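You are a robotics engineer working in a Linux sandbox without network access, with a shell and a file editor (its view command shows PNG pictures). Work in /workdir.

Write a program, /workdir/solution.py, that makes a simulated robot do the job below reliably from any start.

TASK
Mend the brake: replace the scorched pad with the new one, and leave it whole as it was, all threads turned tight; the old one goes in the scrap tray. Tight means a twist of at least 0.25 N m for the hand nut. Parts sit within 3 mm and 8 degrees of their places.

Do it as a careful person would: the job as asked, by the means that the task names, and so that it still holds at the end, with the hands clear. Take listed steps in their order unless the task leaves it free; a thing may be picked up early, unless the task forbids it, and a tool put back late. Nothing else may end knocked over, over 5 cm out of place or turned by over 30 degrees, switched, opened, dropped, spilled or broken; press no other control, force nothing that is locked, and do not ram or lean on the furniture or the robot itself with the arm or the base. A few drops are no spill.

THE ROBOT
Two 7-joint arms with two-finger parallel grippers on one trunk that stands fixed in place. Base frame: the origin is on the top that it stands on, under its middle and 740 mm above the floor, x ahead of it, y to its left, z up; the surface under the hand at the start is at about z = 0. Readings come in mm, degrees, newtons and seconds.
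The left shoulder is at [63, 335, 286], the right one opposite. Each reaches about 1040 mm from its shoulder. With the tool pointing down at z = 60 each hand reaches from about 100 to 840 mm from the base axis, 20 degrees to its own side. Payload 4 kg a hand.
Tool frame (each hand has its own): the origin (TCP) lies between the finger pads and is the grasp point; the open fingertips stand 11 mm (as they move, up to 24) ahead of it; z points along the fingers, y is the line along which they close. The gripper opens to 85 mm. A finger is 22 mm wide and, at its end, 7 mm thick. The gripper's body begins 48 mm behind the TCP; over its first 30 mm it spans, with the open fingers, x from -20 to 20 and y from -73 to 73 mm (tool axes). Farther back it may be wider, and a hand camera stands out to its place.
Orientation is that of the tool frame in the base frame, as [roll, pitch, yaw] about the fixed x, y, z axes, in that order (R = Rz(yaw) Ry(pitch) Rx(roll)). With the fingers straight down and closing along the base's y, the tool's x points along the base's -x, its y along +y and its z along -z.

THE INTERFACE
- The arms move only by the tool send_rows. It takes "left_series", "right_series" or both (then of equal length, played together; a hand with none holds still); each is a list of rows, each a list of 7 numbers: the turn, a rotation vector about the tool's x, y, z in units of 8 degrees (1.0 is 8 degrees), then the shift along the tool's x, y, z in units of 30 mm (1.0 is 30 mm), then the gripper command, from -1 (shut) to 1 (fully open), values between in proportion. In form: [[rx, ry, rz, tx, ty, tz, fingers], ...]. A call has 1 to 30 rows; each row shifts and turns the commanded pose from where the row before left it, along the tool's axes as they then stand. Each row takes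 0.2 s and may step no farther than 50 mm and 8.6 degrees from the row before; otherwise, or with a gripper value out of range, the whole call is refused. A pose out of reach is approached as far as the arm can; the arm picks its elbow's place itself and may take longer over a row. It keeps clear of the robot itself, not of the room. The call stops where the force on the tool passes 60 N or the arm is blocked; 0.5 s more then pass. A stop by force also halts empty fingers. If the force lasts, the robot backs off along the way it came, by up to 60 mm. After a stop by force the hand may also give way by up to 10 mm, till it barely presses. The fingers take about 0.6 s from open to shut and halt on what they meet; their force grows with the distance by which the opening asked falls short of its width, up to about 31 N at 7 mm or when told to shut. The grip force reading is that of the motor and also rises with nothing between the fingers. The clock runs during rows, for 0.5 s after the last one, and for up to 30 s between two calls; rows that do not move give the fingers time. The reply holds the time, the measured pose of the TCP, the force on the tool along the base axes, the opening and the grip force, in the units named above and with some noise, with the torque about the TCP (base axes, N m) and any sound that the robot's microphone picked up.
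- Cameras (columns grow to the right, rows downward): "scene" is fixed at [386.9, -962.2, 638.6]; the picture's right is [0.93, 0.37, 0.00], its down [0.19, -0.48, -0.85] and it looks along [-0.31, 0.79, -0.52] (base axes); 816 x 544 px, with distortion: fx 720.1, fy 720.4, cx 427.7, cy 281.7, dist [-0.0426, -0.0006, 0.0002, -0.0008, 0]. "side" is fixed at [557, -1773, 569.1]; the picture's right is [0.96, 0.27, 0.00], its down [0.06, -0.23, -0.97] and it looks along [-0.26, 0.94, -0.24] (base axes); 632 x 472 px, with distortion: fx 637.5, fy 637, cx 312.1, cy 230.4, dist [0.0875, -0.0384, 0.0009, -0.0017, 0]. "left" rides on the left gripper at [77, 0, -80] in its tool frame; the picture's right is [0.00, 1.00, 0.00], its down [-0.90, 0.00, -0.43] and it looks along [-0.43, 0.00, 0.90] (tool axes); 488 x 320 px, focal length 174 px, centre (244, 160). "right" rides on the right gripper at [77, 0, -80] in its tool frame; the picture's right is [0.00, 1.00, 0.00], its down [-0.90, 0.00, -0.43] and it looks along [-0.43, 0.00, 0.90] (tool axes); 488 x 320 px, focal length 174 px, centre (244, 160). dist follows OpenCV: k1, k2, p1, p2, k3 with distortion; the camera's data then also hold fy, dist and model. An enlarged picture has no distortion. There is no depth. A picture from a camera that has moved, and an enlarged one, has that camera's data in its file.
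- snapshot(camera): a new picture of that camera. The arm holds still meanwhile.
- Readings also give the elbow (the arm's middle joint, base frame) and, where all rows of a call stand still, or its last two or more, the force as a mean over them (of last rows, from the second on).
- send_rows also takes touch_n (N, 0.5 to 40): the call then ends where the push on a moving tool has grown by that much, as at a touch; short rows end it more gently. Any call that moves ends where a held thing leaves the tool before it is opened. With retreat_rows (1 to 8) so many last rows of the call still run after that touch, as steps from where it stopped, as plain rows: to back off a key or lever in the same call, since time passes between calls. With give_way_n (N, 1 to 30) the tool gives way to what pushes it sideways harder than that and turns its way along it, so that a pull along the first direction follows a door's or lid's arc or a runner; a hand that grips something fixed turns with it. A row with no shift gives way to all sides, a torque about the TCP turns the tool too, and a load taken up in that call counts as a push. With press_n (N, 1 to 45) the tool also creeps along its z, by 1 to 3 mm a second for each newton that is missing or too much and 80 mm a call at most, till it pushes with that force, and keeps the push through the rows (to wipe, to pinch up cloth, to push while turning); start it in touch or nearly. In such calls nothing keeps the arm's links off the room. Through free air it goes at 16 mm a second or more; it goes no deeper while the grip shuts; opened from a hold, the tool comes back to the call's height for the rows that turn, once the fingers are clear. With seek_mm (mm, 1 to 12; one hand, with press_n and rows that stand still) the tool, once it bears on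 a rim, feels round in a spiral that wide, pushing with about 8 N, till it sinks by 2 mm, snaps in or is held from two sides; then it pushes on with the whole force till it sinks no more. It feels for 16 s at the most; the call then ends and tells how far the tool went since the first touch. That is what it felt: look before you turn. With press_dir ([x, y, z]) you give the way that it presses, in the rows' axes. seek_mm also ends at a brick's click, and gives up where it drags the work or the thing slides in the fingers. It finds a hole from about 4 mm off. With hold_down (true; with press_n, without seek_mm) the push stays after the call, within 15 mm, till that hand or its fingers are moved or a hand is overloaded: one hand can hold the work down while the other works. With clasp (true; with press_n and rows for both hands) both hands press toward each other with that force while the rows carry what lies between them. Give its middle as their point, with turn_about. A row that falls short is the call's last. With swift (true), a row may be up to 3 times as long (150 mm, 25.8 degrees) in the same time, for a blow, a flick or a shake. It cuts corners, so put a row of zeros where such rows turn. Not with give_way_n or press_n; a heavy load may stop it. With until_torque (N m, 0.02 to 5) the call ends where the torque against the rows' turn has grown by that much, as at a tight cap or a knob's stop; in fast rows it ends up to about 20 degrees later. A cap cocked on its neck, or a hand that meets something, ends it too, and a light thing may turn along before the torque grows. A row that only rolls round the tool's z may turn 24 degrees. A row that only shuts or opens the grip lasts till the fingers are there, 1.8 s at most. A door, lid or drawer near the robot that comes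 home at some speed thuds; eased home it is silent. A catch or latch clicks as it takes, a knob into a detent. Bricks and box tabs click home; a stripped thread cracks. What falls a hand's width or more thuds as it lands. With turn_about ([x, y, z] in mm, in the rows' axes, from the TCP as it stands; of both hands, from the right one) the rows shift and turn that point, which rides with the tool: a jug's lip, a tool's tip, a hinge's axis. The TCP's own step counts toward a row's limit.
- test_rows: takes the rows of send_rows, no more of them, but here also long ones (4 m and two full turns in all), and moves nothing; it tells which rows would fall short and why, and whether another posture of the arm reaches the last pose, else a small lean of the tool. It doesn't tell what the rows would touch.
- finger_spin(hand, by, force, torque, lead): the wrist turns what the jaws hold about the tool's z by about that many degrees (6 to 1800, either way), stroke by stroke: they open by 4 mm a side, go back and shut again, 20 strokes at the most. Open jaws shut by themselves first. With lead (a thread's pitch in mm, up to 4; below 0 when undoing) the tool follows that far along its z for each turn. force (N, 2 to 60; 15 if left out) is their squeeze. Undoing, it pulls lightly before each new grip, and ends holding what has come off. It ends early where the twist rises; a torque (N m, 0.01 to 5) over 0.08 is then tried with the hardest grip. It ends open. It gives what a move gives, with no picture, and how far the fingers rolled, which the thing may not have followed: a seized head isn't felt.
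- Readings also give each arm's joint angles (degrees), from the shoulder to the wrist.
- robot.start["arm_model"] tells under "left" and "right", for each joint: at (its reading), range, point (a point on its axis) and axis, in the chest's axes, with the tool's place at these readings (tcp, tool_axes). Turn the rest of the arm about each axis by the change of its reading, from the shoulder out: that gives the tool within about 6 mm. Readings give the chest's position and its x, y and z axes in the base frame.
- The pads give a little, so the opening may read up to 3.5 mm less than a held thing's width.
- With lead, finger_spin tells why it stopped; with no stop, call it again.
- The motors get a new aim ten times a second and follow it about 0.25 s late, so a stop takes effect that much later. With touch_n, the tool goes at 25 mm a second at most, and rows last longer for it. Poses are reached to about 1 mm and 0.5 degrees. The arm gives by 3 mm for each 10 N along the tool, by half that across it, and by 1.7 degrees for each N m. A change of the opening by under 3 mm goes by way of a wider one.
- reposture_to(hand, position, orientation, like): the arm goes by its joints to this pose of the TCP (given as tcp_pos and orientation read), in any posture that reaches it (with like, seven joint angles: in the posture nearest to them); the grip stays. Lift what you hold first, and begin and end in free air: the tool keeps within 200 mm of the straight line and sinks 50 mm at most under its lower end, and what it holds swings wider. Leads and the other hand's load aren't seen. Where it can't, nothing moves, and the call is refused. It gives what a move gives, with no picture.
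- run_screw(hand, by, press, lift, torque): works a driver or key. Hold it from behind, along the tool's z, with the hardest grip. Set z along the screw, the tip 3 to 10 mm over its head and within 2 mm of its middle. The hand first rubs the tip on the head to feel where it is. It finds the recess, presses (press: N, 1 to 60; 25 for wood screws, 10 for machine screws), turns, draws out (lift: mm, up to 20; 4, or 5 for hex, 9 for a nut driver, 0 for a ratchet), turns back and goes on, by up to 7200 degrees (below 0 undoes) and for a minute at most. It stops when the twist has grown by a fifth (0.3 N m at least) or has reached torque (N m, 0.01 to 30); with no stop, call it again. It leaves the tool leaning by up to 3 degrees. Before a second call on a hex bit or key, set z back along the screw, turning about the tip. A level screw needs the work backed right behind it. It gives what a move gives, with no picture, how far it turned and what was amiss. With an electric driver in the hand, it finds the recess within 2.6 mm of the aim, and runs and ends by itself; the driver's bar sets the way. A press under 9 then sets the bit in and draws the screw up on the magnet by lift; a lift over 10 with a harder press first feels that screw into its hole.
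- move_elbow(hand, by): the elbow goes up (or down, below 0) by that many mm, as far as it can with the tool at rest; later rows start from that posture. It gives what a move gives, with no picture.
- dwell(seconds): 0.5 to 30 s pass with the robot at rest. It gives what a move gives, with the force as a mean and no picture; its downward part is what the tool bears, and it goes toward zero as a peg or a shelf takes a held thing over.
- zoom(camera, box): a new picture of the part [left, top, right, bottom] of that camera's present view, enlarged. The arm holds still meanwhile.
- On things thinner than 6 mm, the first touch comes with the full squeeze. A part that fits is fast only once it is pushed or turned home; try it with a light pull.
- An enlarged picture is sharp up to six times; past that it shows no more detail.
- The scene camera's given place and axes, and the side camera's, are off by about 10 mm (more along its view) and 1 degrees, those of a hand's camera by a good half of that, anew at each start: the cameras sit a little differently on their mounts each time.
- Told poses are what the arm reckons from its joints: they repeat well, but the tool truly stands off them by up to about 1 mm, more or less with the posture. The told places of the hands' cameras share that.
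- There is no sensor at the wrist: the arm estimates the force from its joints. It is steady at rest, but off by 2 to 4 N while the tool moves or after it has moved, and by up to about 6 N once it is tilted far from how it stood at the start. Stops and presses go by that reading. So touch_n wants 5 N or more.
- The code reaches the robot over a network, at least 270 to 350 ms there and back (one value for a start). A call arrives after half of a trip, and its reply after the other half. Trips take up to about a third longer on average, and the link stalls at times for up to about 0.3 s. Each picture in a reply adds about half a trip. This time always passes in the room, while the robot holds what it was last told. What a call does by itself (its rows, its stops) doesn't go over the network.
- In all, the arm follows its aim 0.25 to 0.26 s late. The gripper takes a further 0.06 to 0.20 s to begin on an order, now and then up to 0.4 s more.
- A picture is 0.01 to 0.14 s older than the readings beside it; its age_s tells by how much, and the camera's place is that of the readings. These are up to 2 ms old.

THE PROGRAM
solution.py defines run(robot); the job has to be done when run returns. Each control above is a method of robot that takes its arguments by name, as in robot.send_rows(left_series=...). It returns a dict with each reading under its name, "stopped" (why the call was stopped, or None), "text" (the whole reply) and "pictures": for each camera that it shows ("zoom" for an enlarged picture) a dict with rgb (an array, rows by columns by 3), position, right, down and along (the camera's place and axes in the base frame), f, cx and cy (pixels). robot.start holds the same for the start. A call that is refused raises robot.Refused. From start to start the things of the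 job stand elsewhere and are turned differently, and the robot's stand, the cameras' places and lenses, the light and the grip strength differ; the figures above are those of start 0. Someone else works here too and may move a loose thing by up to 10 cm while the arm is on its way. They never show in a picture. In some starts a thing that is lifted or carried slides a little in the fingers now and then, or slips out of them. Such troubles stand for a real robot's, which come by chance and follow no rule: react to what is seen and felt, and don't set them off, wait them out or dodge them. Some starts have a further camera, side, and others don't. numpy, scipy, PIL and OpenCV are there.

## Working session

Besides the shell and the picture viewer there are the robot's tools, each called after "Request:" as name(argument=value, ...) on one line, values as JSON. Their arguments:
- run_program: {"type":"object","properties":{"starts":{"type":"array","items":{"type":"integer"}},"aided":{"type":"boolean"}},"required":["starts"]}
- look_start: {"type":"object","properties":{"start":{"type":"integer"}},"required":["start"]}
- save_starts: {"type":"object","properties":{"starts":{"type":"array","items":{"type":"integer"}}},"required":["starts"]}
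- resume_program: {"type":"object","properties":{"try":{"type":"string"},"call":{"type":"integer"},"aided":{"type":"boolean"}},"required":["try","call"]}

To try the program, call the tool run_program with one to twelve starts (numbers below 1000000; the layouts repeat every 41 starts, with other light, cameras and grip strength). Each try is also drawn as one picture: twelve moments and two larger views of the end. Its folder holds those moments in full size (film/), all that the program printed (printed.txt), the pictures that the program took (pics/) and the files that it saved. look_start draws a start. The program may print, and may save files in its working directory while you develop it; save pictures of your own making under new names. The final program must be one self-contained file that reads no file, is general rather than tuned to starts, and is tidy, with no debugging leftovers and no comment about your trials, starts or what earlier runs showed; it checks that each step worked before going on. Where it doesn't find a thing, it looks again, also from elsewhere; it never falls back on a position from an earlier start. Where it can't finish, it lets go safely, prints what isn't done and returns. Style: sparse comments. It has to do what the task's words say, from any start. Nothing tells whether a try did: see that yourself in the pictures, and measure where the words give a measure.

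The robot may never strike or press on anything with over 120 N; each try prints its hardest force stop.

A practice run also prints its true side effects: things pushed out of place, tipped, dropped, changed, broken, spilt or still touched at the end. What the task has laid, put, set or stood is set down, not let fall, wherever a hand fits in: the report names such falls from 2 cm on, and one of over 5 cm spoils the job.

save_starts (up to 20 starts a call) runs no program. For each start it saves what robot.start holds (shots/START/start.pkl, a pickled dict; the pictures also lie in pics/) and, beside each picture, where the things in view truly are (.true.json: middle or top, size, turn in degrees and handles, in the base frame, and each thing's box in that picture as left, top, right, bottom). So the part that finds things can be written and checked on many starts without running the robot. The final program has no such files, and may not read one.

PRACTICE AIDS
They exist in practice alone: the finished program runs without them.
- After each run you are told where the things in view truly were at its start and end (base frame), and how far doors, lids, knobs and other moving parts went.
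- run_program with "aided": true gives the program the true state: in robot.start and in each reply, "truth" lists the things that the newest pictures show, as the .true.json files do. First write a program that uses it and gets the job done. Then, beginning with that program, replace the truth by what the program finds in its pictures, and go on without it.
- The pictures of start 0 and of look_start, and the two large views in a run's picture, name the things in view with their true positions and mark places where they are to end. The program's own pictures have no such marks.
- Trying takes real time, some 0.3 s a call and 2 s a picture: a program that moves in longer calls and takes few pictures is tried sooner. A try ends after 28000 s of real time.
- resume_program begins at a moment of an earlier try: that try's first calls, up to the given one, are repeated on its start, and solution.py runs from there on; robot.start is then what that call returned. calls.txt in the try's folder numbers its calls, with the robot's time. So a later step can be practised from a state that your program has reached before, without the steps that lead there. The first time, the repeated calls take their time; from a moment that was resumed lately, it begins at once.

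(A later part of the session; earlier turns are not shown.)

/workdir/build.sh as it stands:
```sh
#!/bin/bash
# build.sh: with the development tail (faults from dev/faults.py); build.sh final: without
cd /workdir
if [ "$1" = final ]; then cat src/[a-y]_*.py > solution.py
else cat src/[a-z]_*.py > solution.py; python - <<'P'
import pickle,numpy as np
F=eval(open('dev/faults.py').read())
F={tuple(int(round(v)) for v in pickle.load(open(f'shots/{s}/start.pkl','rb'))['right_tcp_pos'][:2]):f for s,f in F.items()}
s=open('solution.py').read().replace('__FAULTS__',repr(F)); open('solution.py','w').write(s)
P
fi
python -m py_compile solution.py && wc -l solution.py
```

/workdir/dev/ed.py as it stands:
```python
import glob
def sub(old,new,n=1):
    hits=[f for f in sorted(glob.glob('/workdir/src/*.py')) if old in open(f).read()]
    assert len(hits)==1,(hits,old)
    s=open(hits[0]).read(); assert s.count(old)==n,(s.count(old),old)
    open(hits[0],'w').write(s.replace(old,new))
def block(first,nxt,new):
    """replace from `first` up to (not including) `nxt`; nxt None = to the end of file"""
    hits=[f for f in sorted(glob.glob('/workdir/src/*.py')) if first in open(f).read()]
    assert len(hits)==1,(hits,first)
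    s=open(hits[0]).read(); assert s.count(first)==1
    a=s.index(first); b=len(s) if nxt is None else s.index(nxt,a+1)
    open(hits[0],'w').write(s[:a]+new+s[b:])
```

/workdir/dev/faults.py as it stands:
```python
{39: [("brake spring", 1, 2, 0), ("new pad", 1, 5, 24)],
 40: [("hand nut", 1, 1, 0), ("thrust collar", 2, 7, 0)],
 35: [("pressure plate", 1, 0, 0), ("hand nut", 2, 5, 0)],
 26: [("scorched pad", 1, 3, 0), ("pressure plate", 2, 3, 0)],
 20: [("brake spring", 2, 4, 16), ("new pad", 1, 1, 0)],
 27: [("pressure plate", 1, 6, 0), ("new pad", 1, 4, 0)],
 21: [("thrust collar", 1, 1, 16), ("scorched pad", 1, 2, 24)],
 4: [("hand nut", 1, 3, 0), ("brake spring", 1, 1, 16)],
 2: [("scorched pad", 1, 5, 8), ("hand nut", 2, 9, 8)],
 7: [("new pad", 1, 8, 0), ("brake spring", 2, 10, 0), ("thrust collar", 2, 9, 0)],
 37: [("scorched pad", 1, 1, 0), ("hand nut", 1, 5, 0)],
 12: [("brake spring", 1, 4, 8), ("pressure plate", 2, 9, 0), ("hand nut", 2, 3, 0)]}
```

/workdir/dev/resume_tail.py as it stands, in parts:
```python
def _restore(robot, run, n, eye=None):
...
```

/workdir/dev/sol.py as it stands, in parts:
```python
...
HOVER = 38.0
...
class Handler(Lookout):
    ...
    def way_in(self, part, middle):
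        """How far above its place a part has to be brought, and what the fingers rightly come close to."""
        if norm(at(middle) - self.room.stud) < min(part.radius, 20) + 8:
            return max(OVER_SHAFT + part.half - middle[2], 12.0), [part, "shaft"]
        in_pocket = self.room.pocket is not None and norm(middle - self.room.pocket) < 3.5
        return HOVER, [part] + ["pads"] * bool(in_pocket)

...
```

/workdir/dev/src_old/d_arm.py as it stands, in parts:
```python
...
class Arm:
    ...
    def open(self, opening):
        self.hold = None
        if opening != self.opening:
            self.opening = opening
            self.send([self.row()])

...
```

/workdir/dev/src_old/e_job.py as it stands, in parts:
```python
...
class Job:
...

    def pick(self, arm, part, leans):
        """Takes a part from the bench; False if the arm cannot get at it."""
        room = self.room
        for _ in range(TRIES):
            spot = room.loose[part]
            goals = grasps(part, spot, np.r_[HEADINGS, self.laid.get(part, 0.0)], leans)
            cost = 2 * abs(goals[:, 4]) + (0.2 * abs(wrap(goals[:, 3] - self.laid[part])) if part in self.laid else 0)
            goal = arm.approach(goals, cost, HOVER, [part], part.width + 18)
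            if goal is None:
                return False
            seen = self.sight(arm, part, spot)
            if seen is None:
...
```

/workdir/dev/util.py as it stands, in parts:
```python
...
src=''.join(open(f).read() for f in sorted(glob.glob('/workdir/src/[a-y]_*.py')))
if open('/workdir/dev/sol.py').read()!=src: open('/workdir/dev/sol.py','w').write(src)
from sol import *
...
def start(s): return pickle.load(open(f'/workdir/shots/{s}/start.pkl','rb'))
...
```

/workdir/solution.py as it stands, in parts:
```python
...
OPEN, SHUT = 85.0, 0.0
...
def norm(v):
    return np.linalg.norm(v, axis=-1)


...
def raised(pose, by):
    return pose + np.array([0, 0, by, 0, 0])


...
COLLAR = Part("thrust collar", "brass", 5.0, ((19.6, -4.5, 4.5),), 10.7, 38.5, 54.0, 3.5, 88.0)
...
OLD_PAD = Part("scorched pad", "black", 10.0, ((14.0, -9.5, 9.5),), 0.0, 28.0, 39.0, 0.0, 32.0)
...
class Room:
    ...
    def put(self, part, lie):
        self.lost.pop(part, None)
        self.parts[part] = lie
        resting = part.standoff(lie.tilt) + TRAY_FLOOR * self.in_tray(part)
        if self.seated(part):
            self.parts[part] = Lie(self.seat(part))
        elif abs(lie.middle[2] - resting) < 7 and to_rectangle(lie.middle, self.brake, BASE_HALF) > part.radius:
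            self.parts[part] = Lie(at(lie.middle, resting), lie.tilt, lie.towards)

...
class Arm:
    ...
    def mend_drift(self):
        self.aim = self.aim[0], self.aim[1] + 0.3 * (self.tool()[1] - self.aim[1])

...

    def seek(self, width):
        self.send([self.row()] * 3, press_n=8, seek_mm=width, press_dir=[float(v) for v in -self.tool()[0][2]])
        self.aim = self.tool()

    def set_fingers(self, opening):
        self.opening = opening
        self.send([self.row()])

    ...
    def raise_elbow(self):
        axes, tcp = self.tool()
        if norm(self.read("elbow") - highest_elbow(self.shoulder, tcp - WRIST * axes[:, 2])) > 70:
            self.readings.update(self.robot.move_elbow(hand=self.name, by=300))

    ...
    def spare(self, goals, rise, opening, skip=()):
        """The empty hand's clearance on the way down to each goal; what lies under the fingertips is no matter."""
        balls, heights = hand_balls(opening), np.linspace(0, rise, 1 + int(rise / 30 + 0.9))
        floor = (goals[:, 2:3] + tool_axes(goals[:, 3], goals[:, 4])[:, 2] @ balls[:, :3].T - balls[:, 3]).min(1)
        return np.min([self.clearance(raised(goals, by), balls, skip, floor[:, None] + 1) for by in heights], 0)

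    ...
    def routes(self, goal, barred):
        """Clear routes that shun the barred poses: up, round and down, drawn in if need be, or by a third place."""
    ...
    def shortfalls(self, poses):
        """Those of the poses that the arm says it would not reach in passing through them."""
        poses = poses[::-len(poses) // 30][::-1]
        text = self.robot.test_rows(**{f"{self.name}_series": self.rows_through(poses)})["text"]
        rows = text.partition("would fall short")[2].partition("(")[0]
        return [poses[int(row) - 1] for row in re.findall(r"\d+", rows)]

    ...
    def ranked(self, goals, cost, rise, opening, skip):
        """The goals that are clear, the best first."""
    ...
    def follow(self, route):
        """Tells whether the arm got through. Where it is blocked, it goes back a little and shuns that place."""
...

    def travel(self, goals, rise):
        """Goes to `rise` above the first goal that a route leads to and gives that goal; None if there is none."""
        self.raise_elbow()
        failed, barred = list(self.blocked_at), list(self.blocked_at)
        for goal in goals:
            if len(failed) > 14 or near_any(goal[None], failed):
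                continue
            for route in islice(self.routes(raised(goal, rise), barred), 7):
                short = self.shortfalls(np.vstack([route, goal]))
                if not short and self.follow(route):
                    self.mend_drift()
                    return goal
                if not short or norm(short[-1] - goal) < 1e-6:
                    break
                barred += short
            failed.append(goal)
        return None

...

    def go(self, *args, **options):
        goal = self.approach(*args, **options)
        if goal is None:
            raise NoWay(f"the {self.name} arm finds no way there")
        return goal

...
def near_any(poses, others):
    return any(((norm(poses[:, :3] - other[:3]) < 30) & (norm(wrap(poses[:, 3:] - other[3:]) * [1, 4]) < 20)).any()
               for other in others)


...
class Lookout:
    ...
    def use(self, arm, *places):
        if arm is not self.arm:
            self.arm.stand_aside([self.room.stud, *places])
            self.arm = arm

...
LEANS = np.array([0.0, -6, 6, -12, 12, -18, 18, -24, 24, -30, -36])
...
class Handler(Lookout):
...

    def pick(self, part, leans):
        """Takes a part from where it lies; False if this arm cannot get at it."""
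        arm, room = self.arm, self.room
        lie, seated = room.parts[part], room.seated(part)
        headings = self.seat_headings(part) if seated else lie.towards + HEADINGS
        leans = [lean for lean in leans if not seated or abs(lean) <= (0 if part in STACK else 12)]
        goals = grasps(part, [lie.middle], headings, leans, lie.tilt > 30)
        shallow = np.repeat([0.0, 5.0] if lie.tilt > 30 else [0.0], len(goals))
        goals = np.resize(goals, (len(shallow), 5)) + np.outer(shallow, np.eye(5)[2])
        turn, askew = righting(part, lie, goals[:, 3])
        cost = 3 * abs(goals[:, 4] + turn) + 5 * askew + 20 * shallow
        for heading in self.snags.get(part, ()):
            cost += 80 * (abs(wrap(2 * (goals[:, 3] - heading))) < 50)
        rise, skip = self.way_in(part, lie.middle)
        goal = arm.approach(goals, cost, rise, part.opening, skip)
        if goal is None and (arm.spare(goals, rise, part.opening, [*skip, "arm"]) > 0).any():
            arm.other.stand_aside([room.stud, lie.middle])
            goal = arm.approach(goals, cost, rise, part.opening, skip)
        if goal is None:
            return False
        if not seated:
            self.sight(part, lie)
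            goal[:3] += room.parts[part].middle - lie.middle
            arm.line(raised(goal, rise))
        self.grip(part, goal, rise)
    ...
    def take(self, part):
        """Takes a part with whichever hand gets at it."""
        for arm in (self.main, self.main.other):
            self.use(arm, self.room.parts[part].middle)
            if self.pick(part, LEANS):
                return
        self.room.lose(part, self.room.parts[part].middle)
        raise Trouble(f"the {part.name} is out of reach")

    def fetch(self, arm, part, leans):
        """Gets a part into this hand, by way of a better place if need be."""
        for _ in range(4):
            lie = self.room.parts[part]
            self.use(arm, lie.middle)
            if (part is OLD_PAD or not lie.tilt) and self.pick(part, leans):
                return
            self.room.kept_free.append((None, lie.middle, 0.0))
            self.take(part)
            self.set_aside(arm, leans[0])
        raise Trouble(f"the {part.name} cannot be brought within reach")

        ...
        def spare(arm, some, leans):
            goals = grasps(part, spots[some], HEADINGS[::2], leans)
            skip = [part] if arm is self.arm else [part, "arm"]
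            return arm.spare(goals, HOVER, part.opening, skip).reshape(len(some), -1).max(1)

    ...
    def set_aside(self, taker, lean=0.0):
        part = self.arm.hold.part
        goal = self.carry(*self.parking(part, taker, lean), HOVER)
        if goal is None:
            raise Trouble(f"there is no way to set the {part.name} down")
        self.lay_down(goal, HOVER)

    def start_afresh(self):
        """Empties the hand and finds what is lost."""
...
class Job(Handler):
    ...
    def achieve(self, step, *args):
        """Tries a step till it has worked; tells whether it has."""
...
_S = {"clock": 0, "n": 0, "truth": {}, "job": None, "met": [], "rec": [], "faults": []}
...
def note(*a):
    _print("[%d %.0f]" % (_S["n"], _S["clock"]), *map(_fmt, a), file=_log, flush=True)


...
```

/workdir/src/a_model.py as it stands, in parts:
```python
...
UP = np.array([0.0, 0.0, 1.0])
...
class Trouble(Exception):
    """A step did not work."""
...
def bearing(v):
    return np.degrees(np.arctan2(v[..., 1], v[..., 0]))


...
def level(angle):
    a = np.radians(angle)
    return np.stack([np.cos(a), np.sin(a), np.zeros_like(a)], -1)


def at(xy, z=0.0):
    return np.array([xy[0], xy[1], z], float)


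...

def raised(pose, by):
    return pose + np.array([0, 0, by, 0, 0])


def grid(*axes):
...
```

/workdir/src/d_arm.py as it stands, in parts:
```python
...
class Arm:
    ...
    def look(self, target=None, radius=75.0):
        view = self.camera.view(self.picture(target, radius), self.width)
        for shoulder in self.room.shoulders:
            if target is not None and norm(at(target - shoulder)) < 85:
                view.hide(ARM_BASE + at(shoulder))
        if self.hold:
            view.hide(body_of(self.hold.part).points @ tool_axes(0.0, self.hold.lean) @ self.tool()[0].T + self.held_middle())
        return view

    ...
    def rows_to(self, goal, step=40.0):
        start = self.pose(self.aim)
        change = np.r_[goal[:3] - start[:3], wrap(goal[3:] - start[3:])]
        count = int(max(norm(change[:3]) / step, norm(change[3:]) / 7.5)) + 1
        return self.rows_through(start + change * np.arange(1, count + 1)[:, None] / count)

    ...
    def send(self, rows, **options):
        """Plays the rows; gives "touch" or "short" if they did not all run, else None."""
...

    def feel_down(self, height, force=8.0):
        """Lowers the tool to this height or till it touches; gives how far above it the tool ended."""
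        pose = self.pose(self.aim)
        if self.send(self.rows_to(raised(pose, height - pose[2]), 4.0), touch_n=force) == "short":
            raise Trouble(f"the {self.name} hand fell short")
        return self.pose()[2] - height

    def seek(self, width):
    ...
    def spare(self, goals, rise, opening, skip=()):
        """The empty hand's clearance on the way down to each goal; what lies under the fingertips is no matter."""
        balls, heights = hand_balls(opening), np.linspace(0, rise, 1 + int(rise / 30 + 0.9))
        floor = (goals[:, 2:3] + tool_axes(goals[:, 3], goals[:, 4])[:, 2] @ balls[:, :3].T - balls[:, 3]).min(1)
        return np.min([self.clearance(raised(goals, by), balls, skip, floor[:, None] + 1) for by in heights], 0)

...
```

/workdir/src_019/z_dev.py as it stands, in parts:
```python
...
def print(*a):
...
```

```bash
cd /workdir && dev/L 023_start135 98 220 200 | head -60
```

```text
[98 212] tumbled thrust collar 3753 -> 10 [ 49.5 284.7 5.9] tilt 0/0 [ 49.7 283.3 6.9] tilt 0/0 met 0.72 0.89 0.72 0.92 0.72 0.89 0.74 0.96 true ([50.0, 284.0, 5.0], 180, -150.0)
[98 212] STEP <lambda>
[99 212] test: right hand would fall short: row 16, 17 (row 16: the arm would meet the robot's body; short by 28.0 mm and 16.0 degrees; another posture of the arm reaches the last pose)
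[101 217] send l 2 [143.4, 803.1, 305.2] [-180. 0.2 -140.2] F [-0.3, -0.8, 0.4] w 85.10 
[102 217] test: right hand would fall short: row 16, 17 (row 16: the arm would meet the robot's body; short by 28.0 mm and 16.0 degrees; another posture of the arm reaches the last pose)
[104 224] send r 18 [510.2, -165.0, 305.7] [179.9 0.2 -36.2] F [-0.2, -1.1, 0.1] w 53.60 
[104 224] PRINT Setback: the thrust collar is out of reach.
[106 231] send l 30 [180.6, 160.6, 304.9] [-179.9 -0.2 4.5] F [0.6, 1.6, 1.6] w 85.10 
[107 234] send l 10 [49.6, 203.8, 299.7] [-179.9 0.2 -59.8] F [-0.2, 1.0, 1.4] w 85.10 
[108 234] vote 1 [array([ 48., 282.]), array([-108., 414.])]
[109 236] move l 0 {'by': 300} [49.7, 203.9, 300.1] [-180. 0.1 -59.8] F [-0.2, 0.4, 0.5] w 85.10 ['left hand out of reach, approached as far as the arm can: row 1']
[111 242] send l 23 [8.9, 121.2, 190.2] [-179.9 -0.2 150. ] F [1.1, -0.1, 1.4] w 85.10 
[114 247] send l 18 [247.9, 242.8, 250.0] [179.7 -0.3 -89.9] F [-0.4, 0.3, 1.5] w 85.10 
[115 247] tumbled thrust collar 3753 -> 0 met 0.59 0.86 0.34 0.53 0.32 0.70 0.46 0.89 true ([50.0, 284.0, 5.0], 180, -150.0)
[117 257] send l 30 [-108.3, 352.4, 250.3] [179.8 -0.4 142.5] F [0.2, 1.3, -0.2] w 85.10 
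[118 258] send l 3 [-108.3, 333.9, 190.6] [180. -0.1 150.3] F [0.9, 0.1, 2.4] w 85.10 
[120 263] move l 0 {'by': 300} [-108.3, 333.5, 190.3] [180. -0.2 150.2] F [-0.4, -0.2, 1.5] w 85.10 ['left hand out of reach, approached as far as the arm can: row 1']
[122 265] send l 5 [-69.3, 454.1, 189.7] [179.9 0.1 120.3] F [-1.0, 0.5, 1.8] w 85.10 
[123 265] tumbled thrust collar 4805 -> 0 met 0.61 0.80 0.21 0.37 0.35 0.42 0.53 0.42 true ([50.0, 284.0, 5.0], 180, -150.0)
[124 270] move l 0 {'by': 300} [-69.3, 454.0, 190.0] [180. 0. 120.3] F [-0.9, 1.7, 0.6] w 85.10 ['left hand out of reach, approached as far as the arm can: row 1']
[126 274] send l 18 [189.4, 350.2, 250.0] [-179.7 -0.1 0.2] F [-1.5, 0.8, 1.2] w 85.10 
[128 276] move l 0 {'by': 300} [189.3, 350.0, 249.9] [-179.9 -0.1 0.4] F [-1.6, 0.6, 0.8] w 85.10 ['left hand out of reach, approached as far as the arm can: row 1']
[130 279] send l 12 [350.3, 149.4, 250.2] [179.9 0.3 -89.9] F [-0.6, 1.3, 1.1] w 85.10 
[131 279] tumbled thrust collar 10030 -> 0 met 0.53 0.78 0.60 0.72 0.64 0.81 0.40 0.59 true ([50.0, 284.0, 5.0], 180, -150.0)
[131 279] PRINT Setback: the thrust collar is not to be found.
[135 290] send l 30 [21.6, 639.1, 360.0] [179.7 0.1 117.5] F [0.2, 0.7, 1.4] w 85.10 
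[136 294] send l 16 [-230.5, 365.0, 360.0] [ 179.8 0.1 -119.8] F [0.2, 0.3, -0.1] w 85.10 
[137 294] vote 4 [array([ 24., 252.]), array([ 84., 294.])]
[139 298] send l 8 [-95.8, 411.8, 250.2] [-179.8 0.3 -150.2] F [0.2, 1.6, 1.8] w 85.10 
[141 300] move l 0 {'by': 300} [-96.8, 412.6, 249.5] [-180. 0.2 -150. ] F [-0.3, 2.2, 0.3] w 85.10 ['left hand out of reach, approached as far as the arm can: row 1']
[143 304] send l 18 [142.5, 212.4, 249.5] [-179.9 0. 89.9] F [0.0, -0.8, 1.6] w 85.10 
[144 304] tumbled thrust collar 4687 -> 0 met 0.23 0.55 0.57 0.65 0.28 0.32 0.28 0.61 true ([50.0, 284.0, 5.0], 180, -150.0)
[145 311] move l 0 {'by': 300} [142.7, 212.6, 249.6] [-179.8 0.1 90. ] F [-1.8, 2.1, 1.1] w 85.10 ['left hand out of reach, approached as far as the arm can: row 1']
[147 313] send l 6 [283.8, 214.2, 249.3] [-179.9 0. 60. ] F [-0.9, 1.3, 0.8] w 85.10 
[150 317] send l 10 [83.0, 134.4, 189.5] [-179.6 -0.1 -0.2] F [-0.1, 0.6, 2.0] w 85.10 
[151 317] tumbled thrust collar 3572 -> 2 [ 47.4 283.3 -4.1] tilt 0/0 [ 46.7 283.6 -4.4] tilt 0/0 met 0.29 0.67 0.51 0.81 0.52 0.79 0.64 0.91 true ([50.0, 284.0, 5.0], 180, -150.0)
[153 328] send l 30 [321.4, 641.3, 305.0] [-180. -0.2 132.8] F [-0.5, 1.7, 0.2] w 85.10 
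[154 329] send l 2 [368.7, 697.2, 304.9] [-179.9 -0.1 132.8] F [-0.8, 0.8, 1.6] w 85.10 
[155 331] move l 0 {'by': 300} [368.9, 697.0, 304.9] [-180. -0.2 132.7] F [-1.6, 0.1, 1.2] w 85.10 ['left hand out of reach, approached as far as the arm can: row 1']
[156 331] test: right hand would fall short: row 20, 21 (row 20: the arm would meet the robot's body; short by 7.0 mm and 3.0 degrees; another posture of the arm reaches the last pose)
[158 334] send l 1 [368.7, 697.2, 304.9] [-180. -0.2 132.8] F [-0.9, 0.4, 0.9] w 85.10 
[159 334] test: right hand would fall short: row 20, 21 (row 20: the arm would meet the robot's body; short by 7.0 mm and 3.0 degrees; another posture of the arm reaches the last pose)
[161 338] send r 2 [510.8, -166.0, 305.5] [179.9 0.2 -36.2] F [-0.8, 0.2, -0.2] w 53.60 
[161 338] PRINT Setback: the thrust collar is out of reach.
[163 346] send l 30 [108.3, 181.6, 370.6] [-180. -0.2 -50.8] F [-0.7, 1.4, 2.5] w 85.10 
[164 348] send l 8 [52.3, 233.8, 370.6] [-179.9 0. -84.4] F [0.5, 1.1, 0.8] w 85.10 ["left hand out of reach, approached as far as the arm can: row 6 (row 6: the arm would meet the robot's body; short
[165 348] test: left hand would fall short: row 13 (row 13: the arm would meet the robot's body; short by 16.0 mm and 0.0 degrees; another posture of the arm reaches the last pose)
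[166 348] test: left hand would fall short: row 6 (row 6: the arm would meet the robot's body; short by 16.0 mm and 0.0 degrees; another posture of the arm reaches the last pose)
[167 348] test: left hand would fall short: row 1, 2, 3, 4, 5, 6, 7, 8, 9, 10, 11 (row 1: the arm would meet the robot's body; short by 8.0 mm and 7.0 degrees; another posture of the arm
[169 353] send l 17 [47.4, 123.2, 299.4] [-179.9 0. 30.1] F [-1.3, 0.4, 2.4] w 85.10 
[170 353] vote 1 [array([ 48., 276.]), array([-102., 432.])]
[171 356] move l 0 {'by': 300} [47.7, 123.0, 299.2] [-179.9 0. 30. ] F [0.2, 0.4, 0.5] w 85.10 ['left hand out of reach, approached as far as the arm can: row 1']
[173 363] send l 30 [-108.4, 380.3, 299.5] [180. 0.2 -97.6] F [0.0, 1.1, 1.2] w 85.10 
[174 364] send l 3 [-112.4, 354.4, 249.5] [-180. 0. -90.] F [0.4, 0.9, 2.2] w 85.10 
[176 366] move l 0 {'by': 300} [-112.8, 355.3, 249.7] [179.9 0. -90. ] F [0.1, 0.9, 1.4] w 85.10 ['left hand out of reach, approached as far as the arm can: row 1']
[178 374] send l 30 [219.4, 440.9, 249.4] [-179.8 -0.1 37. ] F [-2.2, 1.6, 0.2] w 85.10 
[179 380] send l 30 [47.2, 115.6, 189.9] [179.7 -0.2 179.9] F [0.0, 0.8, 0.6] w 85.10 
[180 380] tumbled thrust collar 3979 -> 0 met 0.41 0.84 0.27 0.13 0.40 0.88 0.26 0.47 true ([50.0, 284.0, 5.0], 180, -150.0)
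[181 385] move l 0 {'by': 300} [47.1, 115.6, 190.0] [ 179.9 -0.2 -180. ] F [0.4, -0.1, 0.1] w 85.10 ['left hand out of reach, approached as far as the arm can: row 1']
[183 392] send l 30 [-18.5, 521.2, 190.0] [179.9 0. 50.7] F [0.5, 1.3, 1.4] w 85.10 
```

```bash
cd /workdir && python - <<'P'
import sys; sys.path.insert(0,'/workdir/dev')
from ed import *
block('''    def travel(self''','''    def go(self''','''    def travel(self, goals, rise, in_stages=True):
        """Goes to `rise` above the first goal that a route leads to and gives that goal; None if there is none."""
        self.raise_elbow()
        failed, barred, stages = list(self.blocked_at), list(self.blocked_at), []
        for goal in goals:
            if len(failed) > 14 or near_any(goal[None], failed):
                continue
            for route in islice(self.routes(raised(goal, rise), barred), 7):
                short = self.shortfalls(np.vstack([route, goal]))
                if not short and self.follow(route):
                    self.mend_drift()
                    return goal
                if not short:
                    stages = []
                    break
                stages.append(route[:max(norm(route - short[0]).argmin() - 1, 0)])
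                if norm(short[-1] - goal) < 1e-6:
                    break
                barred += short
            failed.append(goal)
        # the elbow swings out on a long way: go part of it and raise the elbow again
        stage = next((stage for stage in stages if len(stage) > 3), None)
        if in_stages and stage is not None and self.follow(stage):
            return self.travel(goals, rise, False)
        return None

    def approach(self, goals, cost=0.0, rise=0.0, opening=None, skip=()):
        """Goes to `rise` above the best goal that can be reached and gives that goal; None if there is none."""
        opening = self.hold.part.opening if self.hold else opening or self.opening
        goals = self.ranked(goals, cost, rise, opening, skip)
        if not len(goals):
            return None
        self.opening = SHUT if self.hold else opening
        goal = self.travel(goals, rise)
        if not self.hold and abs(self.width - opening) > 4:
            self.set_fingers(opening)
        return goal

''')
sub('''    def pick(self, part, leans):
        """Takes a part from where it lies; False if this arm cannot get at it."""
        arm, room = self.arm, self.room
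''','''    def pick(self, arm, part, leans):
        """Takes a part from where it lies; False if this arm cannot get at it."""
        room = self.room
''')
sub('''        goal = arm.approach(goals, cost, rise, part.opening, skip)
        if goal is None and (arm.spare(goals, rise, part.opening, [*skip, "arm"]) > 0).any():
''','''        if not len(goals) or arm.spare(goals, rise, part.opening, [*skip, "arm"]).max() <= 0:
            return False
        self.use(arm, lie.middle)
        goal = arm.approach(goals, cost, rise, part.opening, skip)
        if goal is None:
''')
sub('''            self.use(arm, self.room.parts[part].middle)
            if self.pick(part, LEANS):''','''            if self.pick(arm, part, LEANS):''')
sub('''            self.use(arm, lie.middle)
            if (part is OLD_PAD or not lie.tilt) and self.pick(part, leans):''','''            if (part is OLD_PAD or not lie.tilt) and self.pick(arm, part, leans):''')
sub('''elif abs(lie.middle[2] - resting) < 7 and''','''elif lie.middle[2] < resting + 7 and''')
P
./build.sh && cat dev/resume_tail.py >> solution.py && cat >> solution.py <<'P'


def run(robot):
    global TRIES
    TRIES = 3
    j = _restore(robot, "019_start135", 89)
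    j.start_afresh()
    j.achieve(lambda: (j.fetch(j.main, COLLAR, [0.0]), j.set_aside(j.main)))
    _pickle.dump(_S["rec"], open("rec.pkl", "wb"))
P
```

```text
2069 solution.py
```

Request:
resume_program(try="019_start135", call=89, aided=true)

```text
start 135: the program ran to its end; ended at 284 s after 54 calls; force stops 0; side effects: none; picture: runs/024_start135/film.png
truly, at the start (base frame, mm): new pad middle [227.0, 22.0, 10.0], turned -146.0 degrees; pad middle [150.0, 106.0, 32.0], turned -90.0 degrees; pad middle [188.0, 128.0, 32.0], turned -90.0 degrees; pad middle [188.0, 172.0, 32.0], turned -90.0 degrees; pad middle [150.0, 194.0, 32.0], turned -90.0 degrees; pad middle [112.0, 172.0, 32.0], turned -90.0 degrees; pressure plate middle [150.0, 150.0, 52.0], turned -90.0 degrees; brake spring middle [150.0, 150.0, 73.0], turned -90.0 degrees; thrust collar middle [150.0, 150.0, 88.0], turned -90.0 degrees; hand nut middle [150.0, 150.0, 102.0], turned -90.0 degrees; scorched pad middle [112.0, 128.0, 32.0], turned -90.0 degrees; scrap tray top [210.0, -150.0, 4.0], turned -90.0 degrees; leaflet middle [476.0, 195.0, 133.0], turned -77.0 degrees; scrap tray middle [210.0, -150.0, 15.0], turned -90.0 degrees
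truly, at the end (base frame, mm): new pad middle [227.0, 22.0, 10.0], turned -146.0 degrees; pad middle [150.0, 106.0, 32.0], turned -90.0 degrees; pad middle [188.0, 128.0, 32.0], turned -90.0 degrees; pad middle [150.0, 194.0, 32.0], turned -90.0 degrees; pad middle [112.0, 172.0, 32.0], turned -90.0 degrees; pressure plate middle [150.0, 150.0, 53.0], turned -90.0 degrees; brake spring middle [150.0, 150.0, 73.0], turned -90.0 degrees; thrust collar middle [50.0, 284.0, 5.0], turned -150.0 degrees; hand nut middle [291.0, 149.0, 9.0], turned 74.0 degrees; scorched pad middle [112.0, 128.0, 32.0], turned -90.0 degrees; scrap tray top [210.0, -150.0, 4.0], turned -90.0 degrees; leaflet middle [476.0, 195.0, 133.0], turned -77.0 degrees; scrap tray middle [210.0, -150.0, 15.0], turned -90.0 degrees
[104] Setback: the thrust collar is out of reach.
[124] Setback: the thrust collar is out of reach.
[143] Setback: the thrust collar is out of reach.
```

```bash
cd /workdir && cut -c1-260 runs/024_start135/log.txt | sed -n 8,40p
```

```text
[98 212] STEP <lambda>
[99 212]    test: right hand would fall short: row 16, 17 (row 16: the arm would meet the robot's body; short by 21.0 mm and 12.0 degrees; another posture of the arm reaches the last pose)
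[100 223]    send r 29  [47.1, 255.9, 94.5] [-179.8   28.2 -120.3] F [-0.6, -0.3, 0.9] Tz -0.03 w 53.60 q3 -18.20 q6 33.80  
[101 223]    test: right hand would fall short: row 1, 2 (row 1: the arm would meet the robot's body; short by 4.0 mm and 4.0 degrees; another posture of the arm reaches the last pose)
[103 225]    send l 2  [143.4, 803.1, 305.3] [-180.     0.2 -140.2] F [-1.0, 0.4, 0.6] Tz 0.01 w 85.10 q3 27.50 q6 80.60  
[104 225]    test: right hand would fall short: row 1, 2 (row 1: the arm would meet the robot's body; short by 4.0 mm and 4.0 degrees; another posture of the arm reaches the last pose)
[104 225] PRINT Setback: the thrust collar is out of reach.
[106 230]    send r 16  [129.0, 203.3, 300.4] [-179.8   -0.1 -150. ] F [-1.0, -0.3, 0.2] Tz -0.05 w 53.60 q3 -31.90 q6 86.50  
[107 230] vote 1 [array([ 48., 282.]), array([-114.,  444.])]
[108 232]    move r 0 {'by': 300} [129.1, 203.2, 300.8] [-179.8    0.  -150. ] F [-0.9, -0.7, 0.0] Tz -0.06 w 53.60 q3 -20.00 q6 85.20  ['right hand out of reach, approached as far as the arm can: row 1']
[110 235]    send r 11  [-32.0, 162.9, 189.7] [-179.8    0.1  149.9] F [-1.1, -0.4, 0.8] Tz 0.03 w 53.60 q3 -9.10 q6 63.20  
[113 241]    send r 18  [167.5, 122.1, 249.3] [-179.9   -0.1   30. ] F [-0.6, 0.1, 0.4] Tz -0.01 w 53.60 q3 20.40 q6 69.60  
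[114 241] tumbled thrust collar 3753 -> 10 [ 49.8 282.3   5.6] tilt 0/0 [ 49.9 282.3   5.7] tilt 0/0 met 0.67 0.95 0.77 0.97 0.70 0.94 0.46 0.94 true ([50.0, 284.0, 5.0], 180, -150.0)
[115 241]    test: right hand would fall short: row 16, 17, 18 (row 16: the arm would meet the robot's body; short by 33.0 mm and 16.0 degrees; another posture of the arm reaches the last p
[116 251]    send r 30  [61.0, 245.1, 148.8] [ 180.    26.6 -128.2] F [-0.6, 0.5, 0.7] Tz -0.03 w 53.60 q3 -15.40 q6 40.80  
[117 251]    test: right hand would fall short: row 6, 7, 8, 9 (row 6: the arm would meet the robot's body; short by 3.0 mm and 2.0 degrees; another posture of the arm reaches the last pose
[118 251]    test: right hand would fall short: row 8 (row 8: the arm would meet the robot's body; short by 5.0 mm and 0.0 degrees; another posture of the arm reaches the last pose)
[120 253]    send l 2  [143.4, 803.1, 305.2] [-180.     0.2 -140.2] F [-0.5, -0.3, 1.0] Tz 0.03 w 85.10 q3 27.50 q6 80.60  
[121 253]    test: right hand would fall short: row 6, 7, 8, 9 (row 6: the arm would meet the robot's body; short by 3.0 mm and 2.0 degrees; another posture of the arm reaches the last pose
[122 253]    test: right hand would fall short: row 8 (row 8: the arm would meet the robot's body; short by 5.0 mm and 0.0 degrees; another posture of the arm reaches the last pose)
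[123 256]    send r 4  [71.4, 231.3, 186.5] [-180.    28.8 -138.2] F [-0.9, 1.4, 0.4] Tz -0.15 w 53.60 q3 -11.90 q6 48.10  
[124 256]    test: right hand would fall short: row 11 (row 11: the arm would meet the robot's body; short by 8.0 mm and 0.0 degrees; another posture of the arm reaches the last pose)
[124 256] PRINT Setback: the thrust collar is out of reach.
[126 260]    send r 13  [129.3, 200.6, 301.6] [ 180.     0.  -150.9] F [-0.6, -0.7, 0.7] Tz 0.04 w 53.60 q3 -19.50 q6 84.80  
[127 260] vote 1 [array([ 48., 282.]), array([-114.,  444.])]
[129 264]    send r 11  [-33.5, 163.7, 191.3] [-179.8    0.   149.1] F [-0.5, 0.4, 0.2] Tz -0.03 w 53.60 q3 -8.70 q6 63.50  
[132 269]    send r 18  [167.1, 119.8, 250.9] [-180.     0.3   28.9] F [-0.8, 0.4, 2.0] Tz -0.02 w 53.60 q3 20.80 q6 70.20  
[133 269] tumbled thrust collar 3753 -> 10 [ 50.1 282.4   5.9] tilt 0/0 [ 50.  282.4   5.8] tilt 0/0 met 0.66 0.94 0.78 0.95 0.67 0.92 0.45 0.91 true ([50.0, 284.0, 5.0], 180, -150.0)
[134 269]    test: right hand would fall short: row 15, 16, 17, 18 (row 15: the arm would meet the robot's body; short by 4.0 mm and 2.0 degrees; another posture of the arm reaches the last
[135 279]    send r 28  [69.7, 230.2, 172.9] [-179.7   25.  -143.1] F [-0.2, 0.1, 0.5] Tz 0.02 w 53.60 q3 -13.80 q6 51.90  
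[136 279]    test: right hand would fall short: row 6, 7, 8, 9 (row 6: the arm would meet the other arm; short by 12.0 mm and 6.0 degrees; another posture of the arm reaches the last pose)
[137 279]    test: right hand would fall short: row 9 (row 9: the arm would meet the robot's body; short by 16.0 mm and 2.0 degrees; another posture of the arm reaches the last pose)
[139 281]    send l 2  [143.4, 803.1, 305.2] [-180.     0.2 -140.2] F [-0.6, -0.8, 1.7] Tz -0.01 w 85.10 q3 27.50 q6 80.60  
```

```bash
cd /workdir && python - <<'P'
import sys; sys.path.insert(0,'/workdir/dev')
from ed import *
sub('''def raised(pose, by):
    return pose + np.array([0, 0, by, 0, 0])
''','''def raised(pose, by):
    """The pose moved up by a height, or by a vector."""
    return pose + np.r_[by if np.ndim(by) else by * UP, 0, 0]
''')
sub('''np.linspace(0, rise, 1 + int(rise / 30 + 0.9))''','''np.linspace(0, rise, 1 + int(np.max(rise) / 30 + 0.9))''')
sub('''    def feel_down(self, height, force=8.0):
        """Lowers the tool to this height or till it touches; gives how far above it the tool ended."""
        pose = self.pose(self.aim)
        if self.send(self.rows_to(raised(pose, height - pose[2]), 4.0), touch_n=force) == "short":
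            raise Trouble(f"the {self.name} hand fell short")
        return self.pose()[2] - height
''','''    def feel_down(self, goal, beyond=0.0, force=8.0):
        """Lowers the tool to the goal and beyond, or till it touches; gives how far above the goal it ended."""
        if self.send(self.rows_to(raised(goal, -beyond), 4.0), touch_n=force) == "short":
            raise Trouble(f"the {self.name} hand fell short")
        return self.pose()[2] - goal[2]
''')
sub('''        in_pocket = self.room.pocket''','''        for shoulder in self.room.shoulders:
            if norm(at(middle - shoulder)) < 80:
                return HOVER * (UP + 0.7 * level(bearing(middle - shoulder))), [part]
        in_pocket = self.room.pocket''')
P
grep -n "feel_down" src/*.py
```

```text
src/d_arm.py:160:    def feel_down(self, goal, beyond=0.0, force=8.0):
src/f_job.py:72:        if arm.feel_down(goal[2]) < 4:
src/f_job.py:136:        early = arm.feel_down(goal[2] - 10, 7) - 10
src/f_job.py:166:            arm.feel_down(0.0)
src/f_job.py:216:        if arm.feel_down(goal[2]) > 4:
src/f_job.py:375:        early = arm.feel_down(goal[2] - 6, 9) - 6
src/f_job.py:378:            early = arm.feel_down(goal[2] - 6, 9) - 6
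src/z_dev.py:83:_wrap(Arm, "feel_down", lambda r, a, h, *f: note("felt", h, r, a.hold and a.hold.part, a.hold and a.held_middle()))
```

```bash
cd /workdir && python - <<'P'
import sys; sys.path.insert(0,'/workdir/dev')
from ed import *
block('''    def feel_down(self''','''    def seek(self''','''    def feel_down(self, height, force=8.0, way=UP):
        """Lowers the tool to this height or till it touches; gives how far above it the tool ended."""
        pose = self.pose(self.aim)
        if self.send(self.rows_to(raised(pose, (height - pose[2]) * way / way[2]), 4.0), touch_n=force) == "short":
            raise Trouble(f"the {self.name} hand fell short")
        return self.pose()[2] - height

''')
sub('''        if arm.feel_down(goal[2]) < 4:''','''        if arm.feel_down(goal[2], way=rise if np.ndim(rise) else UP) < 4:''')
sub('''lambda r, a, h, *f: note("felt"''','''lambda r, a, h, *f, **k: note("felt"''')
P
./build.sh && cat dev/resume_tail.py >> solution.py && cat >> solution.py <<'P'


def run(robot):
    global TRIES
    TRIES = 3
    j = _restore(robot, "019_start135", 89)
    j.start_afresh()
    j.achieve(lambda: (j.fetch(j.main, COLLAR, [0.0]), j.set_aside(j.main)))
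    _pickle.dump(_S["rec"], open("rec.pkl", "wb"))
P
```

```text
2073 solution.py
```

Request:
resume_program(try="019_start135", call=89, aided=true)

```text
start 135: the program ran to its end; ended at 270 s after 37 calls; force stops 0; side effects: none; picture: runs/025_start135/film.png
truly, at the start (base frame, mm): new pad middle [227.0, 22.0, 10.0], turned -146.0 degrees; pad middle [150.0, 106.0, 32.0], turned -90.0 degrees; pad middle [188.0, 128.0, 32.0], turned -90.0 degrees; pad middle [188.0, 172.0, 32.0], turned -90.0 degrees; pad middle [150.0, 194.0, 32.0], turned -90.0 degrees; pad middle [112.0, 172.0, 32.0], turned -90.0 degrees; pressure plate middle [150.0, 150.0, 52.0], turned -90.0 degrees; brake spring middle [150.0, 150.0, 73.0], turned -90.0 degrees; thrust collar middle [150.0, 150.0, 88.0], turned -90.0 degrees; hand nut middle [150.0, 150.0, 102.0], turned -90.0 degrees; scorched pad middle [112.0, 128.0, 32.0], turned -90.0 degrees; scrap tray top [210.0, -150.0, 4.0], turned -90.0 degrees; leaflet middle [476.0, 195.0, 133.0], turned -77.0 degrees; scrap tray middle [210.0, -150.0, 15.0], turned -90.0 degrees
truly, at the end (base frame, mm): new pad middle [227.0, 22.0, 10.0], turned -146.0 degrees; pad middle [150.0, 106.0, 32.0], turned -90.0 degrees; pad middle [188.0, 128.0, 32.0], turned -90.0 degrees; pad middle [150.0, 194.0, 32.0], turned -90.0 degrees; pad middle [112.0, 172.0, 32.0], turned -90.0 degrees; pressure plate middle [150.0, 150.0, 53.0], turned -90.0 degrees; brake spring middle [150.0, 150.0, 73.0], turned -90.0 degrees; thrust collar middle [9.0, 150.0, 5.0], turned 174.0 degrees; hand nut middle [291.0, 149.0, 9.0], turned 74.0 degrees; scorched pad middle [112.0, 128.0, 32.0], turned -90.0 degrees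; scrap tray top [210.0, -150.0, 4.0], turned -90.0 degrees; scrap tray middle [210.0, -150.0, 15.0], turned -90.0 degrees
```

```bash
cd /workdir && cut -c1-240 runs/025_start135/log.txt | sed -n 8,44p
```

```text
[98 212] STEP <lambda>
[100 222]    send r 30  [88.1, 121.9, 240.4] [-179.7   29.1 -118. ] F [-1.0, 0.9, 0.8] Tz -0.24 w 53.60 q3 -27.90 q6 36.60  
[101 225]    send r 10  [40.6, 245.9, 62.1] [-179.9   30.1 -104.9] F [-0.4, -0.1, 0.9] Tz 0.00 w 53.60 q3 6.40 q6 7.60  
[102 225] shifted thrust collar [ 49.4 283.4   5. ] 12.00 -> [ 49.6 284.    5. ] tilt 0/0 met 0.51 0.83 true ([50.0, 284.0, 5.0], 180, -150.0)
[103 226]    send r 1  [40.7, 245.9, 62.0] [-179.9   30.2 -105. ] F [-0.5, 0.2, 1.0] Tz -0.03 w 53.60 q3 6.70 q6 7.40  
[104 230]    send r 12 {'touch_n': 8.0} [46.6, 272.1, 25.2] [-179.9   30.  -104.9] F [-0.1, 0.0, 0.6] Tz -0.02 w 53.60 q3 11.60 q6 3.00  ['the right forearm leant on something, up to 8 N']
[104 230] felt 24.98 0.22 None None
[105 232]    send r 1  [46.5, 272.2, 25.8] [-179.8   30.1 -104.9] F [-0.9, -0.9, 3.5] Tz -0.12 w 38.90 q3 11.40 q6 3.40  
[105 232] HOLD right thrust collar [-0.1  0.  24.1] -30.00 38.90
[106 235]    send r 10 {'touch_n': 22} [40.3, 246.8, 62.2] [-179.9   29.9 -104.9] F [-0.4, 0.4, -0.3] Tz -0.06 w 38.50 q3 2.10 q6 10.10  
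[108 240]    send r 14  [287.4, 49.8, 64.3] [-179.8   30.1 -180. ] F [-1.7, 0.3, -1.2] Tz -0.08 w 38.50 q3 12.10 q6 28.40  
[109 243]    send r 13 {'touch_n': 7} [286.7, 50.2, 26.8] [-179.7   30.1 -179.9] F [-1.5, 1.2, 1.4] Tz -0.14 w 38.50 q3 15.60 q6 22.80  ["stopped in row 13 (right hand): the force on the tool changed by as much as was asked; the commanded p
[109 243] felt 15.82 10.98 thrust collar [298.9  50.1   6. ]
[110 244]    send r 1  [286.7, 50.2, 26.7] [-179.7   30.1 -179.9] F [-1.1, 1.6, 1.1] Tz -0.15 w 54.40 q3 15.70 q6 22.80  
[111 246]    send r 3  [287.0, 49.7, 64.0] [-179.8   30.1 -180. ] F [-0.2, 1.1, -1.4] Tz -0.22 w 54.40 q3 11.40 q6 28.70  
[112 246] shifted thrust collar [298.9  50.1   5. ] 20 -> [300.3  49.5   5. ] tilt 0/0 met 0.69 1.00 true ([300.0, 50.0, 6.0], 178, 138.0)
[114 248]    send r 5  [299.3, 50.1, 62.4] [-179.8    0.1  179.9] F [-0.6, -0.4, -0.2] Tz 0.03 w 54.40 q3 -29.50 q6 42.50  
[115 248] shifted thrust collar [300.3  49.5   5. ] 12.00 -> [300.   49.8   5. ] tilt 0/0 met 0.71 1.00 true ([300.0, 50.0, 6.0], 178, 138.0)
[116 250]    send r 1  [299.3, 50.2, 62.4] [-179.8    0.1  179.9] F [-0.6, -0.2, 0.0] Tz 0.04 w 54.40 q3 -29.50 q6 42.50  
[117 252]    send r 10 {'touch_n': 8.0} [299.1, 49.7, 24.4] [-179.8    0.1  179.9] F [-1.2, -0.3, 0.5] Tz -0.03 w 54.40 q3 -26.70 q6 37.40  
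[117 252] felt 24.57 -0.17 None None
[118 254]    send r 1  [299.3, 49.8, 24.6] [-179.8    0.1  179.9] F [-1.2, 0.0, 0.8] Tz -0.03 w 38.90 q3 -26.70 q6 37.40  
[118 254] HOLD right thrust collar [-0.7  0.  19.6] -0.00 38.90
[119 257]    send r 8 {'touch_n': 22} [298.7, 50.3, 62.6] [-179.8    0.1  179.9] F [0.0, -0.6, -1.6] Tz -0.17 w 38.90 q3 -29.80 q6 42.60  
[120 259]    move r 0 {'by': 300} [298.5, 50.2, 62.5] [-179.8    0.1  179.9] F [-0.4, -0.7, -0.6] Tz -0.08 w 38.90 q3 -10.40 q6 38.60  ['right hand out of reach, approached as far as the arm can: row 1']
[122 264]    send r 17  [8.1, 149.7, 62.5] [ 179.9    0.1 -149.8] F [-0.7, -0.6, 0.4] Tz 0.02 w 38.90 q3 -17.90 q6 43.10  
[123 267]    send r 12 {'touch_n': 7} [8.1, 150.0, 24.3] [-179.9    0.  -149.9] F [-1.3, -0.1, -0.2] Tz 0.00 w 38.10 q3 -16.70 q6 38.60  ["stopped in row 12 (right hand): the force on the tool changed by as much as was asked; the commanded 
[123 267] felt 14.60 9.70 thrust collar [  8.7 150.3   4.7]
[124 268]    send r 1  [8.5, 150.3, 24.4] [-179.9    0.1 -149.9] F [-0.8, -1.0, 1.4] Tz 0.00 w 54.40 q3 -16.70 q6 38.60  
[125 270]    send r 3  [9.2, 149.8, 63.4] [-179.9    0.1 -149.9] F [-0.5, 0.4, 0.6] Tz -0.11 w 54.40 q3 -18.70 q6 43.70  
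[126 270] shifted thrust collar [  8.7 150.3   5. ] 20 -> [  9.5 150.1   5. ] tilt 0/0 met 0.69 1.00 true ([9.0, 150.0, 5.0], 180, 174.0)
```

```bash
cd /workdir && grep -l "leant" runs/0*/log.txt | head -30; grep -h "leant" runs/0[12]*/log.txt | sed 's/ F \[.*q3/ q3/; s/  */ /g' | cut -c1-260 | head -20; python - <<'P'
import pickle,sys
sys.path.insert(0,'dev')
from util import *
s=start(135); print({k:v for k,v in s.items() if k not in('pictures','arm_model','text')}.keys())
P
```

```text
runs/016_start4/log.txt
runs/019_start21/log.txt
runs/025_start135/log.txt
[268 566] send l 29 [16.5, 142.4, 296.2] [ 179.5 0.8 -172.3] q3 21.60 ['the left upper arm leant on something, up to 68 N', 'hardest press of base, trunk or arm so far: 67 N', 'stops so far: 1', 'stopped in row 28 (left hand): the arm was blocked (upper arm on
[269 567] send l 1 [16.4, 142.7, 296.7] [ 179.4 0.9 -172.3] q3 21.50 ['the left upper arm leant on something, up to 12 N', 'hardest press of base, trunk or arm so far: 67 N', 'stops so far: 1']
[270 568] send l 1 [16.2, 142.8, 296.1] [ 179.7 1.1 -172.3] q3 21.00 ['the left upper arm leant on something, up to 21 N', 'hardest press of base, trunk or arm so far: 67 N', 'stops so far: 1']
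[242 508] send l 11 [71.0, -141.1, 126.7] [-179.8 -0.2 -125.9] q3 -104.20 ['left hand out of reach, approached as far as the arm can: row 10 (row 10: joint 6, 7 at its end (1 is at the shoulder); short by 1.0 mm and 12.0 degre', 'the left upper arm leant on so
[329 622] send l 29 [59.8, 49.4, 252.3] [-179.5 0. -121.4] q3 -107.50 ['the left forearm leant on something, up to 40 N', 'hardest press of base, trunk or arm so far: 39 N', 'stops so far: 3, the hardest at 60 N', 'stopped in row 23 (left hand): the arm was bl
[330 623] send l 2 [68.2, 58.4, 249.5] [ 179.8 0.1 -112.6] q3 -107.80 ['the left forearm leant on something, up to 40 N', 'hardest press of base, trunk or arm so far: 39 N', 'stops so far: 3, the hardest at 60 N']
[331 624] send l 2 [66.6, 58.8, 249.5] [ 179.5 0. -109.7] q3 -107.30 ['the left forearm leant on something, up to 50 N', 'hardest press of base, trunk or arm so far: 41 N', 'stops so far: 4, the hardest at 60 N', 'stopped in row 2 (left hand): the arm was bloc
[334 628] move l 0 {'by': 300} [66.7, 58.7, 249.3] [ 179.6 0. -109.7] q3 -95.60 ['left hand out of reach, approached as far as the arm can: row 1', 'the left forearm leant on something, up to 7 N', 'hardest press of base, trunk or arm so far: 41 N', 'stops so 
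[384 677] send l 5 [222.3, 73.7, 307.8] [178.2 -0.5 89.9] q3 -92.70 ['the left upper arm leant on something, up to 64 N', 'hardest press of base, trunk or arm so far: 59 N', 'stops so far: 5, the hardest at 60 N', 'stopped in row 5 (left hand): the arm was blo
[385 679] send l 2 [196.6, 71.6, 304.7] [179.8 -0.3 90. ] q3 -95.60 ['the left upper arm leant on something, up to 27 N', 'hardest press of base, trunk or arm so far: 59 N', 'stops so far: 5, the hardest at 60 N']
[386 680] send l 3 [162.8, 70.6, 304.5] [179.9 -0.2 89.9] q3 -101.60 ['the left upper arm leant on something, up to 21 N', 'hardest press of base, trunk or arm so far: 59 N', 'stops so far: 5, the hardest at 60 N']
[387 682] send l 2 [162.6, 70.5, 277.0] [-179.6 -0.1 89.8] q3 -96.70 ['the left upper arm leant on something, up to 20 N', 'hardest press of base, trunk or arm so far: 59 N', 'stops so far: 5, the hardest at 60 N']
[390 684] move l 0 {'by': 300} [162.6, 70.6, 277.0] [-179.6 -0.1 89.9] q3 -91.10 ['left hand out of reach, approached as far as the arm can: row 1', 'the left upper arm leant on something, up to 6 N', 'hardest press of base, trunk or arm so far: 59 N', 'stops 
[395 688] send l 27 [164.6, 63.7, 360.5] [178.9 -0.4 85.8] q3 -105.50 ['the left upper arm leant on something, up to 51 N', 'hardest press of base, trunk or arm so far: 59 N', 'stops so far: 6, the hardest at 60 N', 'stopped in row 5 (left hand): the arm was b
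[396 689] send l 1 [161.5, 64.6, 360.3] [179.2 -0.2 87.2] q3 -106.30 ['the left upper arm leant on something, up to 50 N', 'hardest press of base, trunk or arm so far: 59 N', 'stops so far: 7, the hardest at 60 N', 'stopped in row 1 (left hand): the arm was bl
[399 692] move l 0 {'by': 300} [161.6, 64.7, 360.2] [179.2 -0.2 87.2] q3 -110.90 ['left hand out of reach, approached as far as the arm can: row 1', 'the left upper arm leant on something, up to 6 N', 'hardest press of base, trunk or arm so far: 59 N', 'stops 
[104 230] send r 12 {'touch_n': 8.0} [46.6, 272.1, 25.2] [-179.9 30. -104.9] q3 11.60 q6 3.00 ['the right forearm leant on something, up to 8 N']
dict_keys(['stopped', 'clock', 'left_tcp_pos', 'left_orientation', 'left_contact_force', 'left_torque', 'left_gripper_width', 'left_gripper_force', 'left_joint angles', 'left_elbow', 'right_tcp_pos', 'right_orientation', 'right_contact_force', 'right_torque', 'right_gripper_width', 'right_gripper_force', 'right_joint angles', 'right_elbow', 'chest position', 'chest axes'])
```

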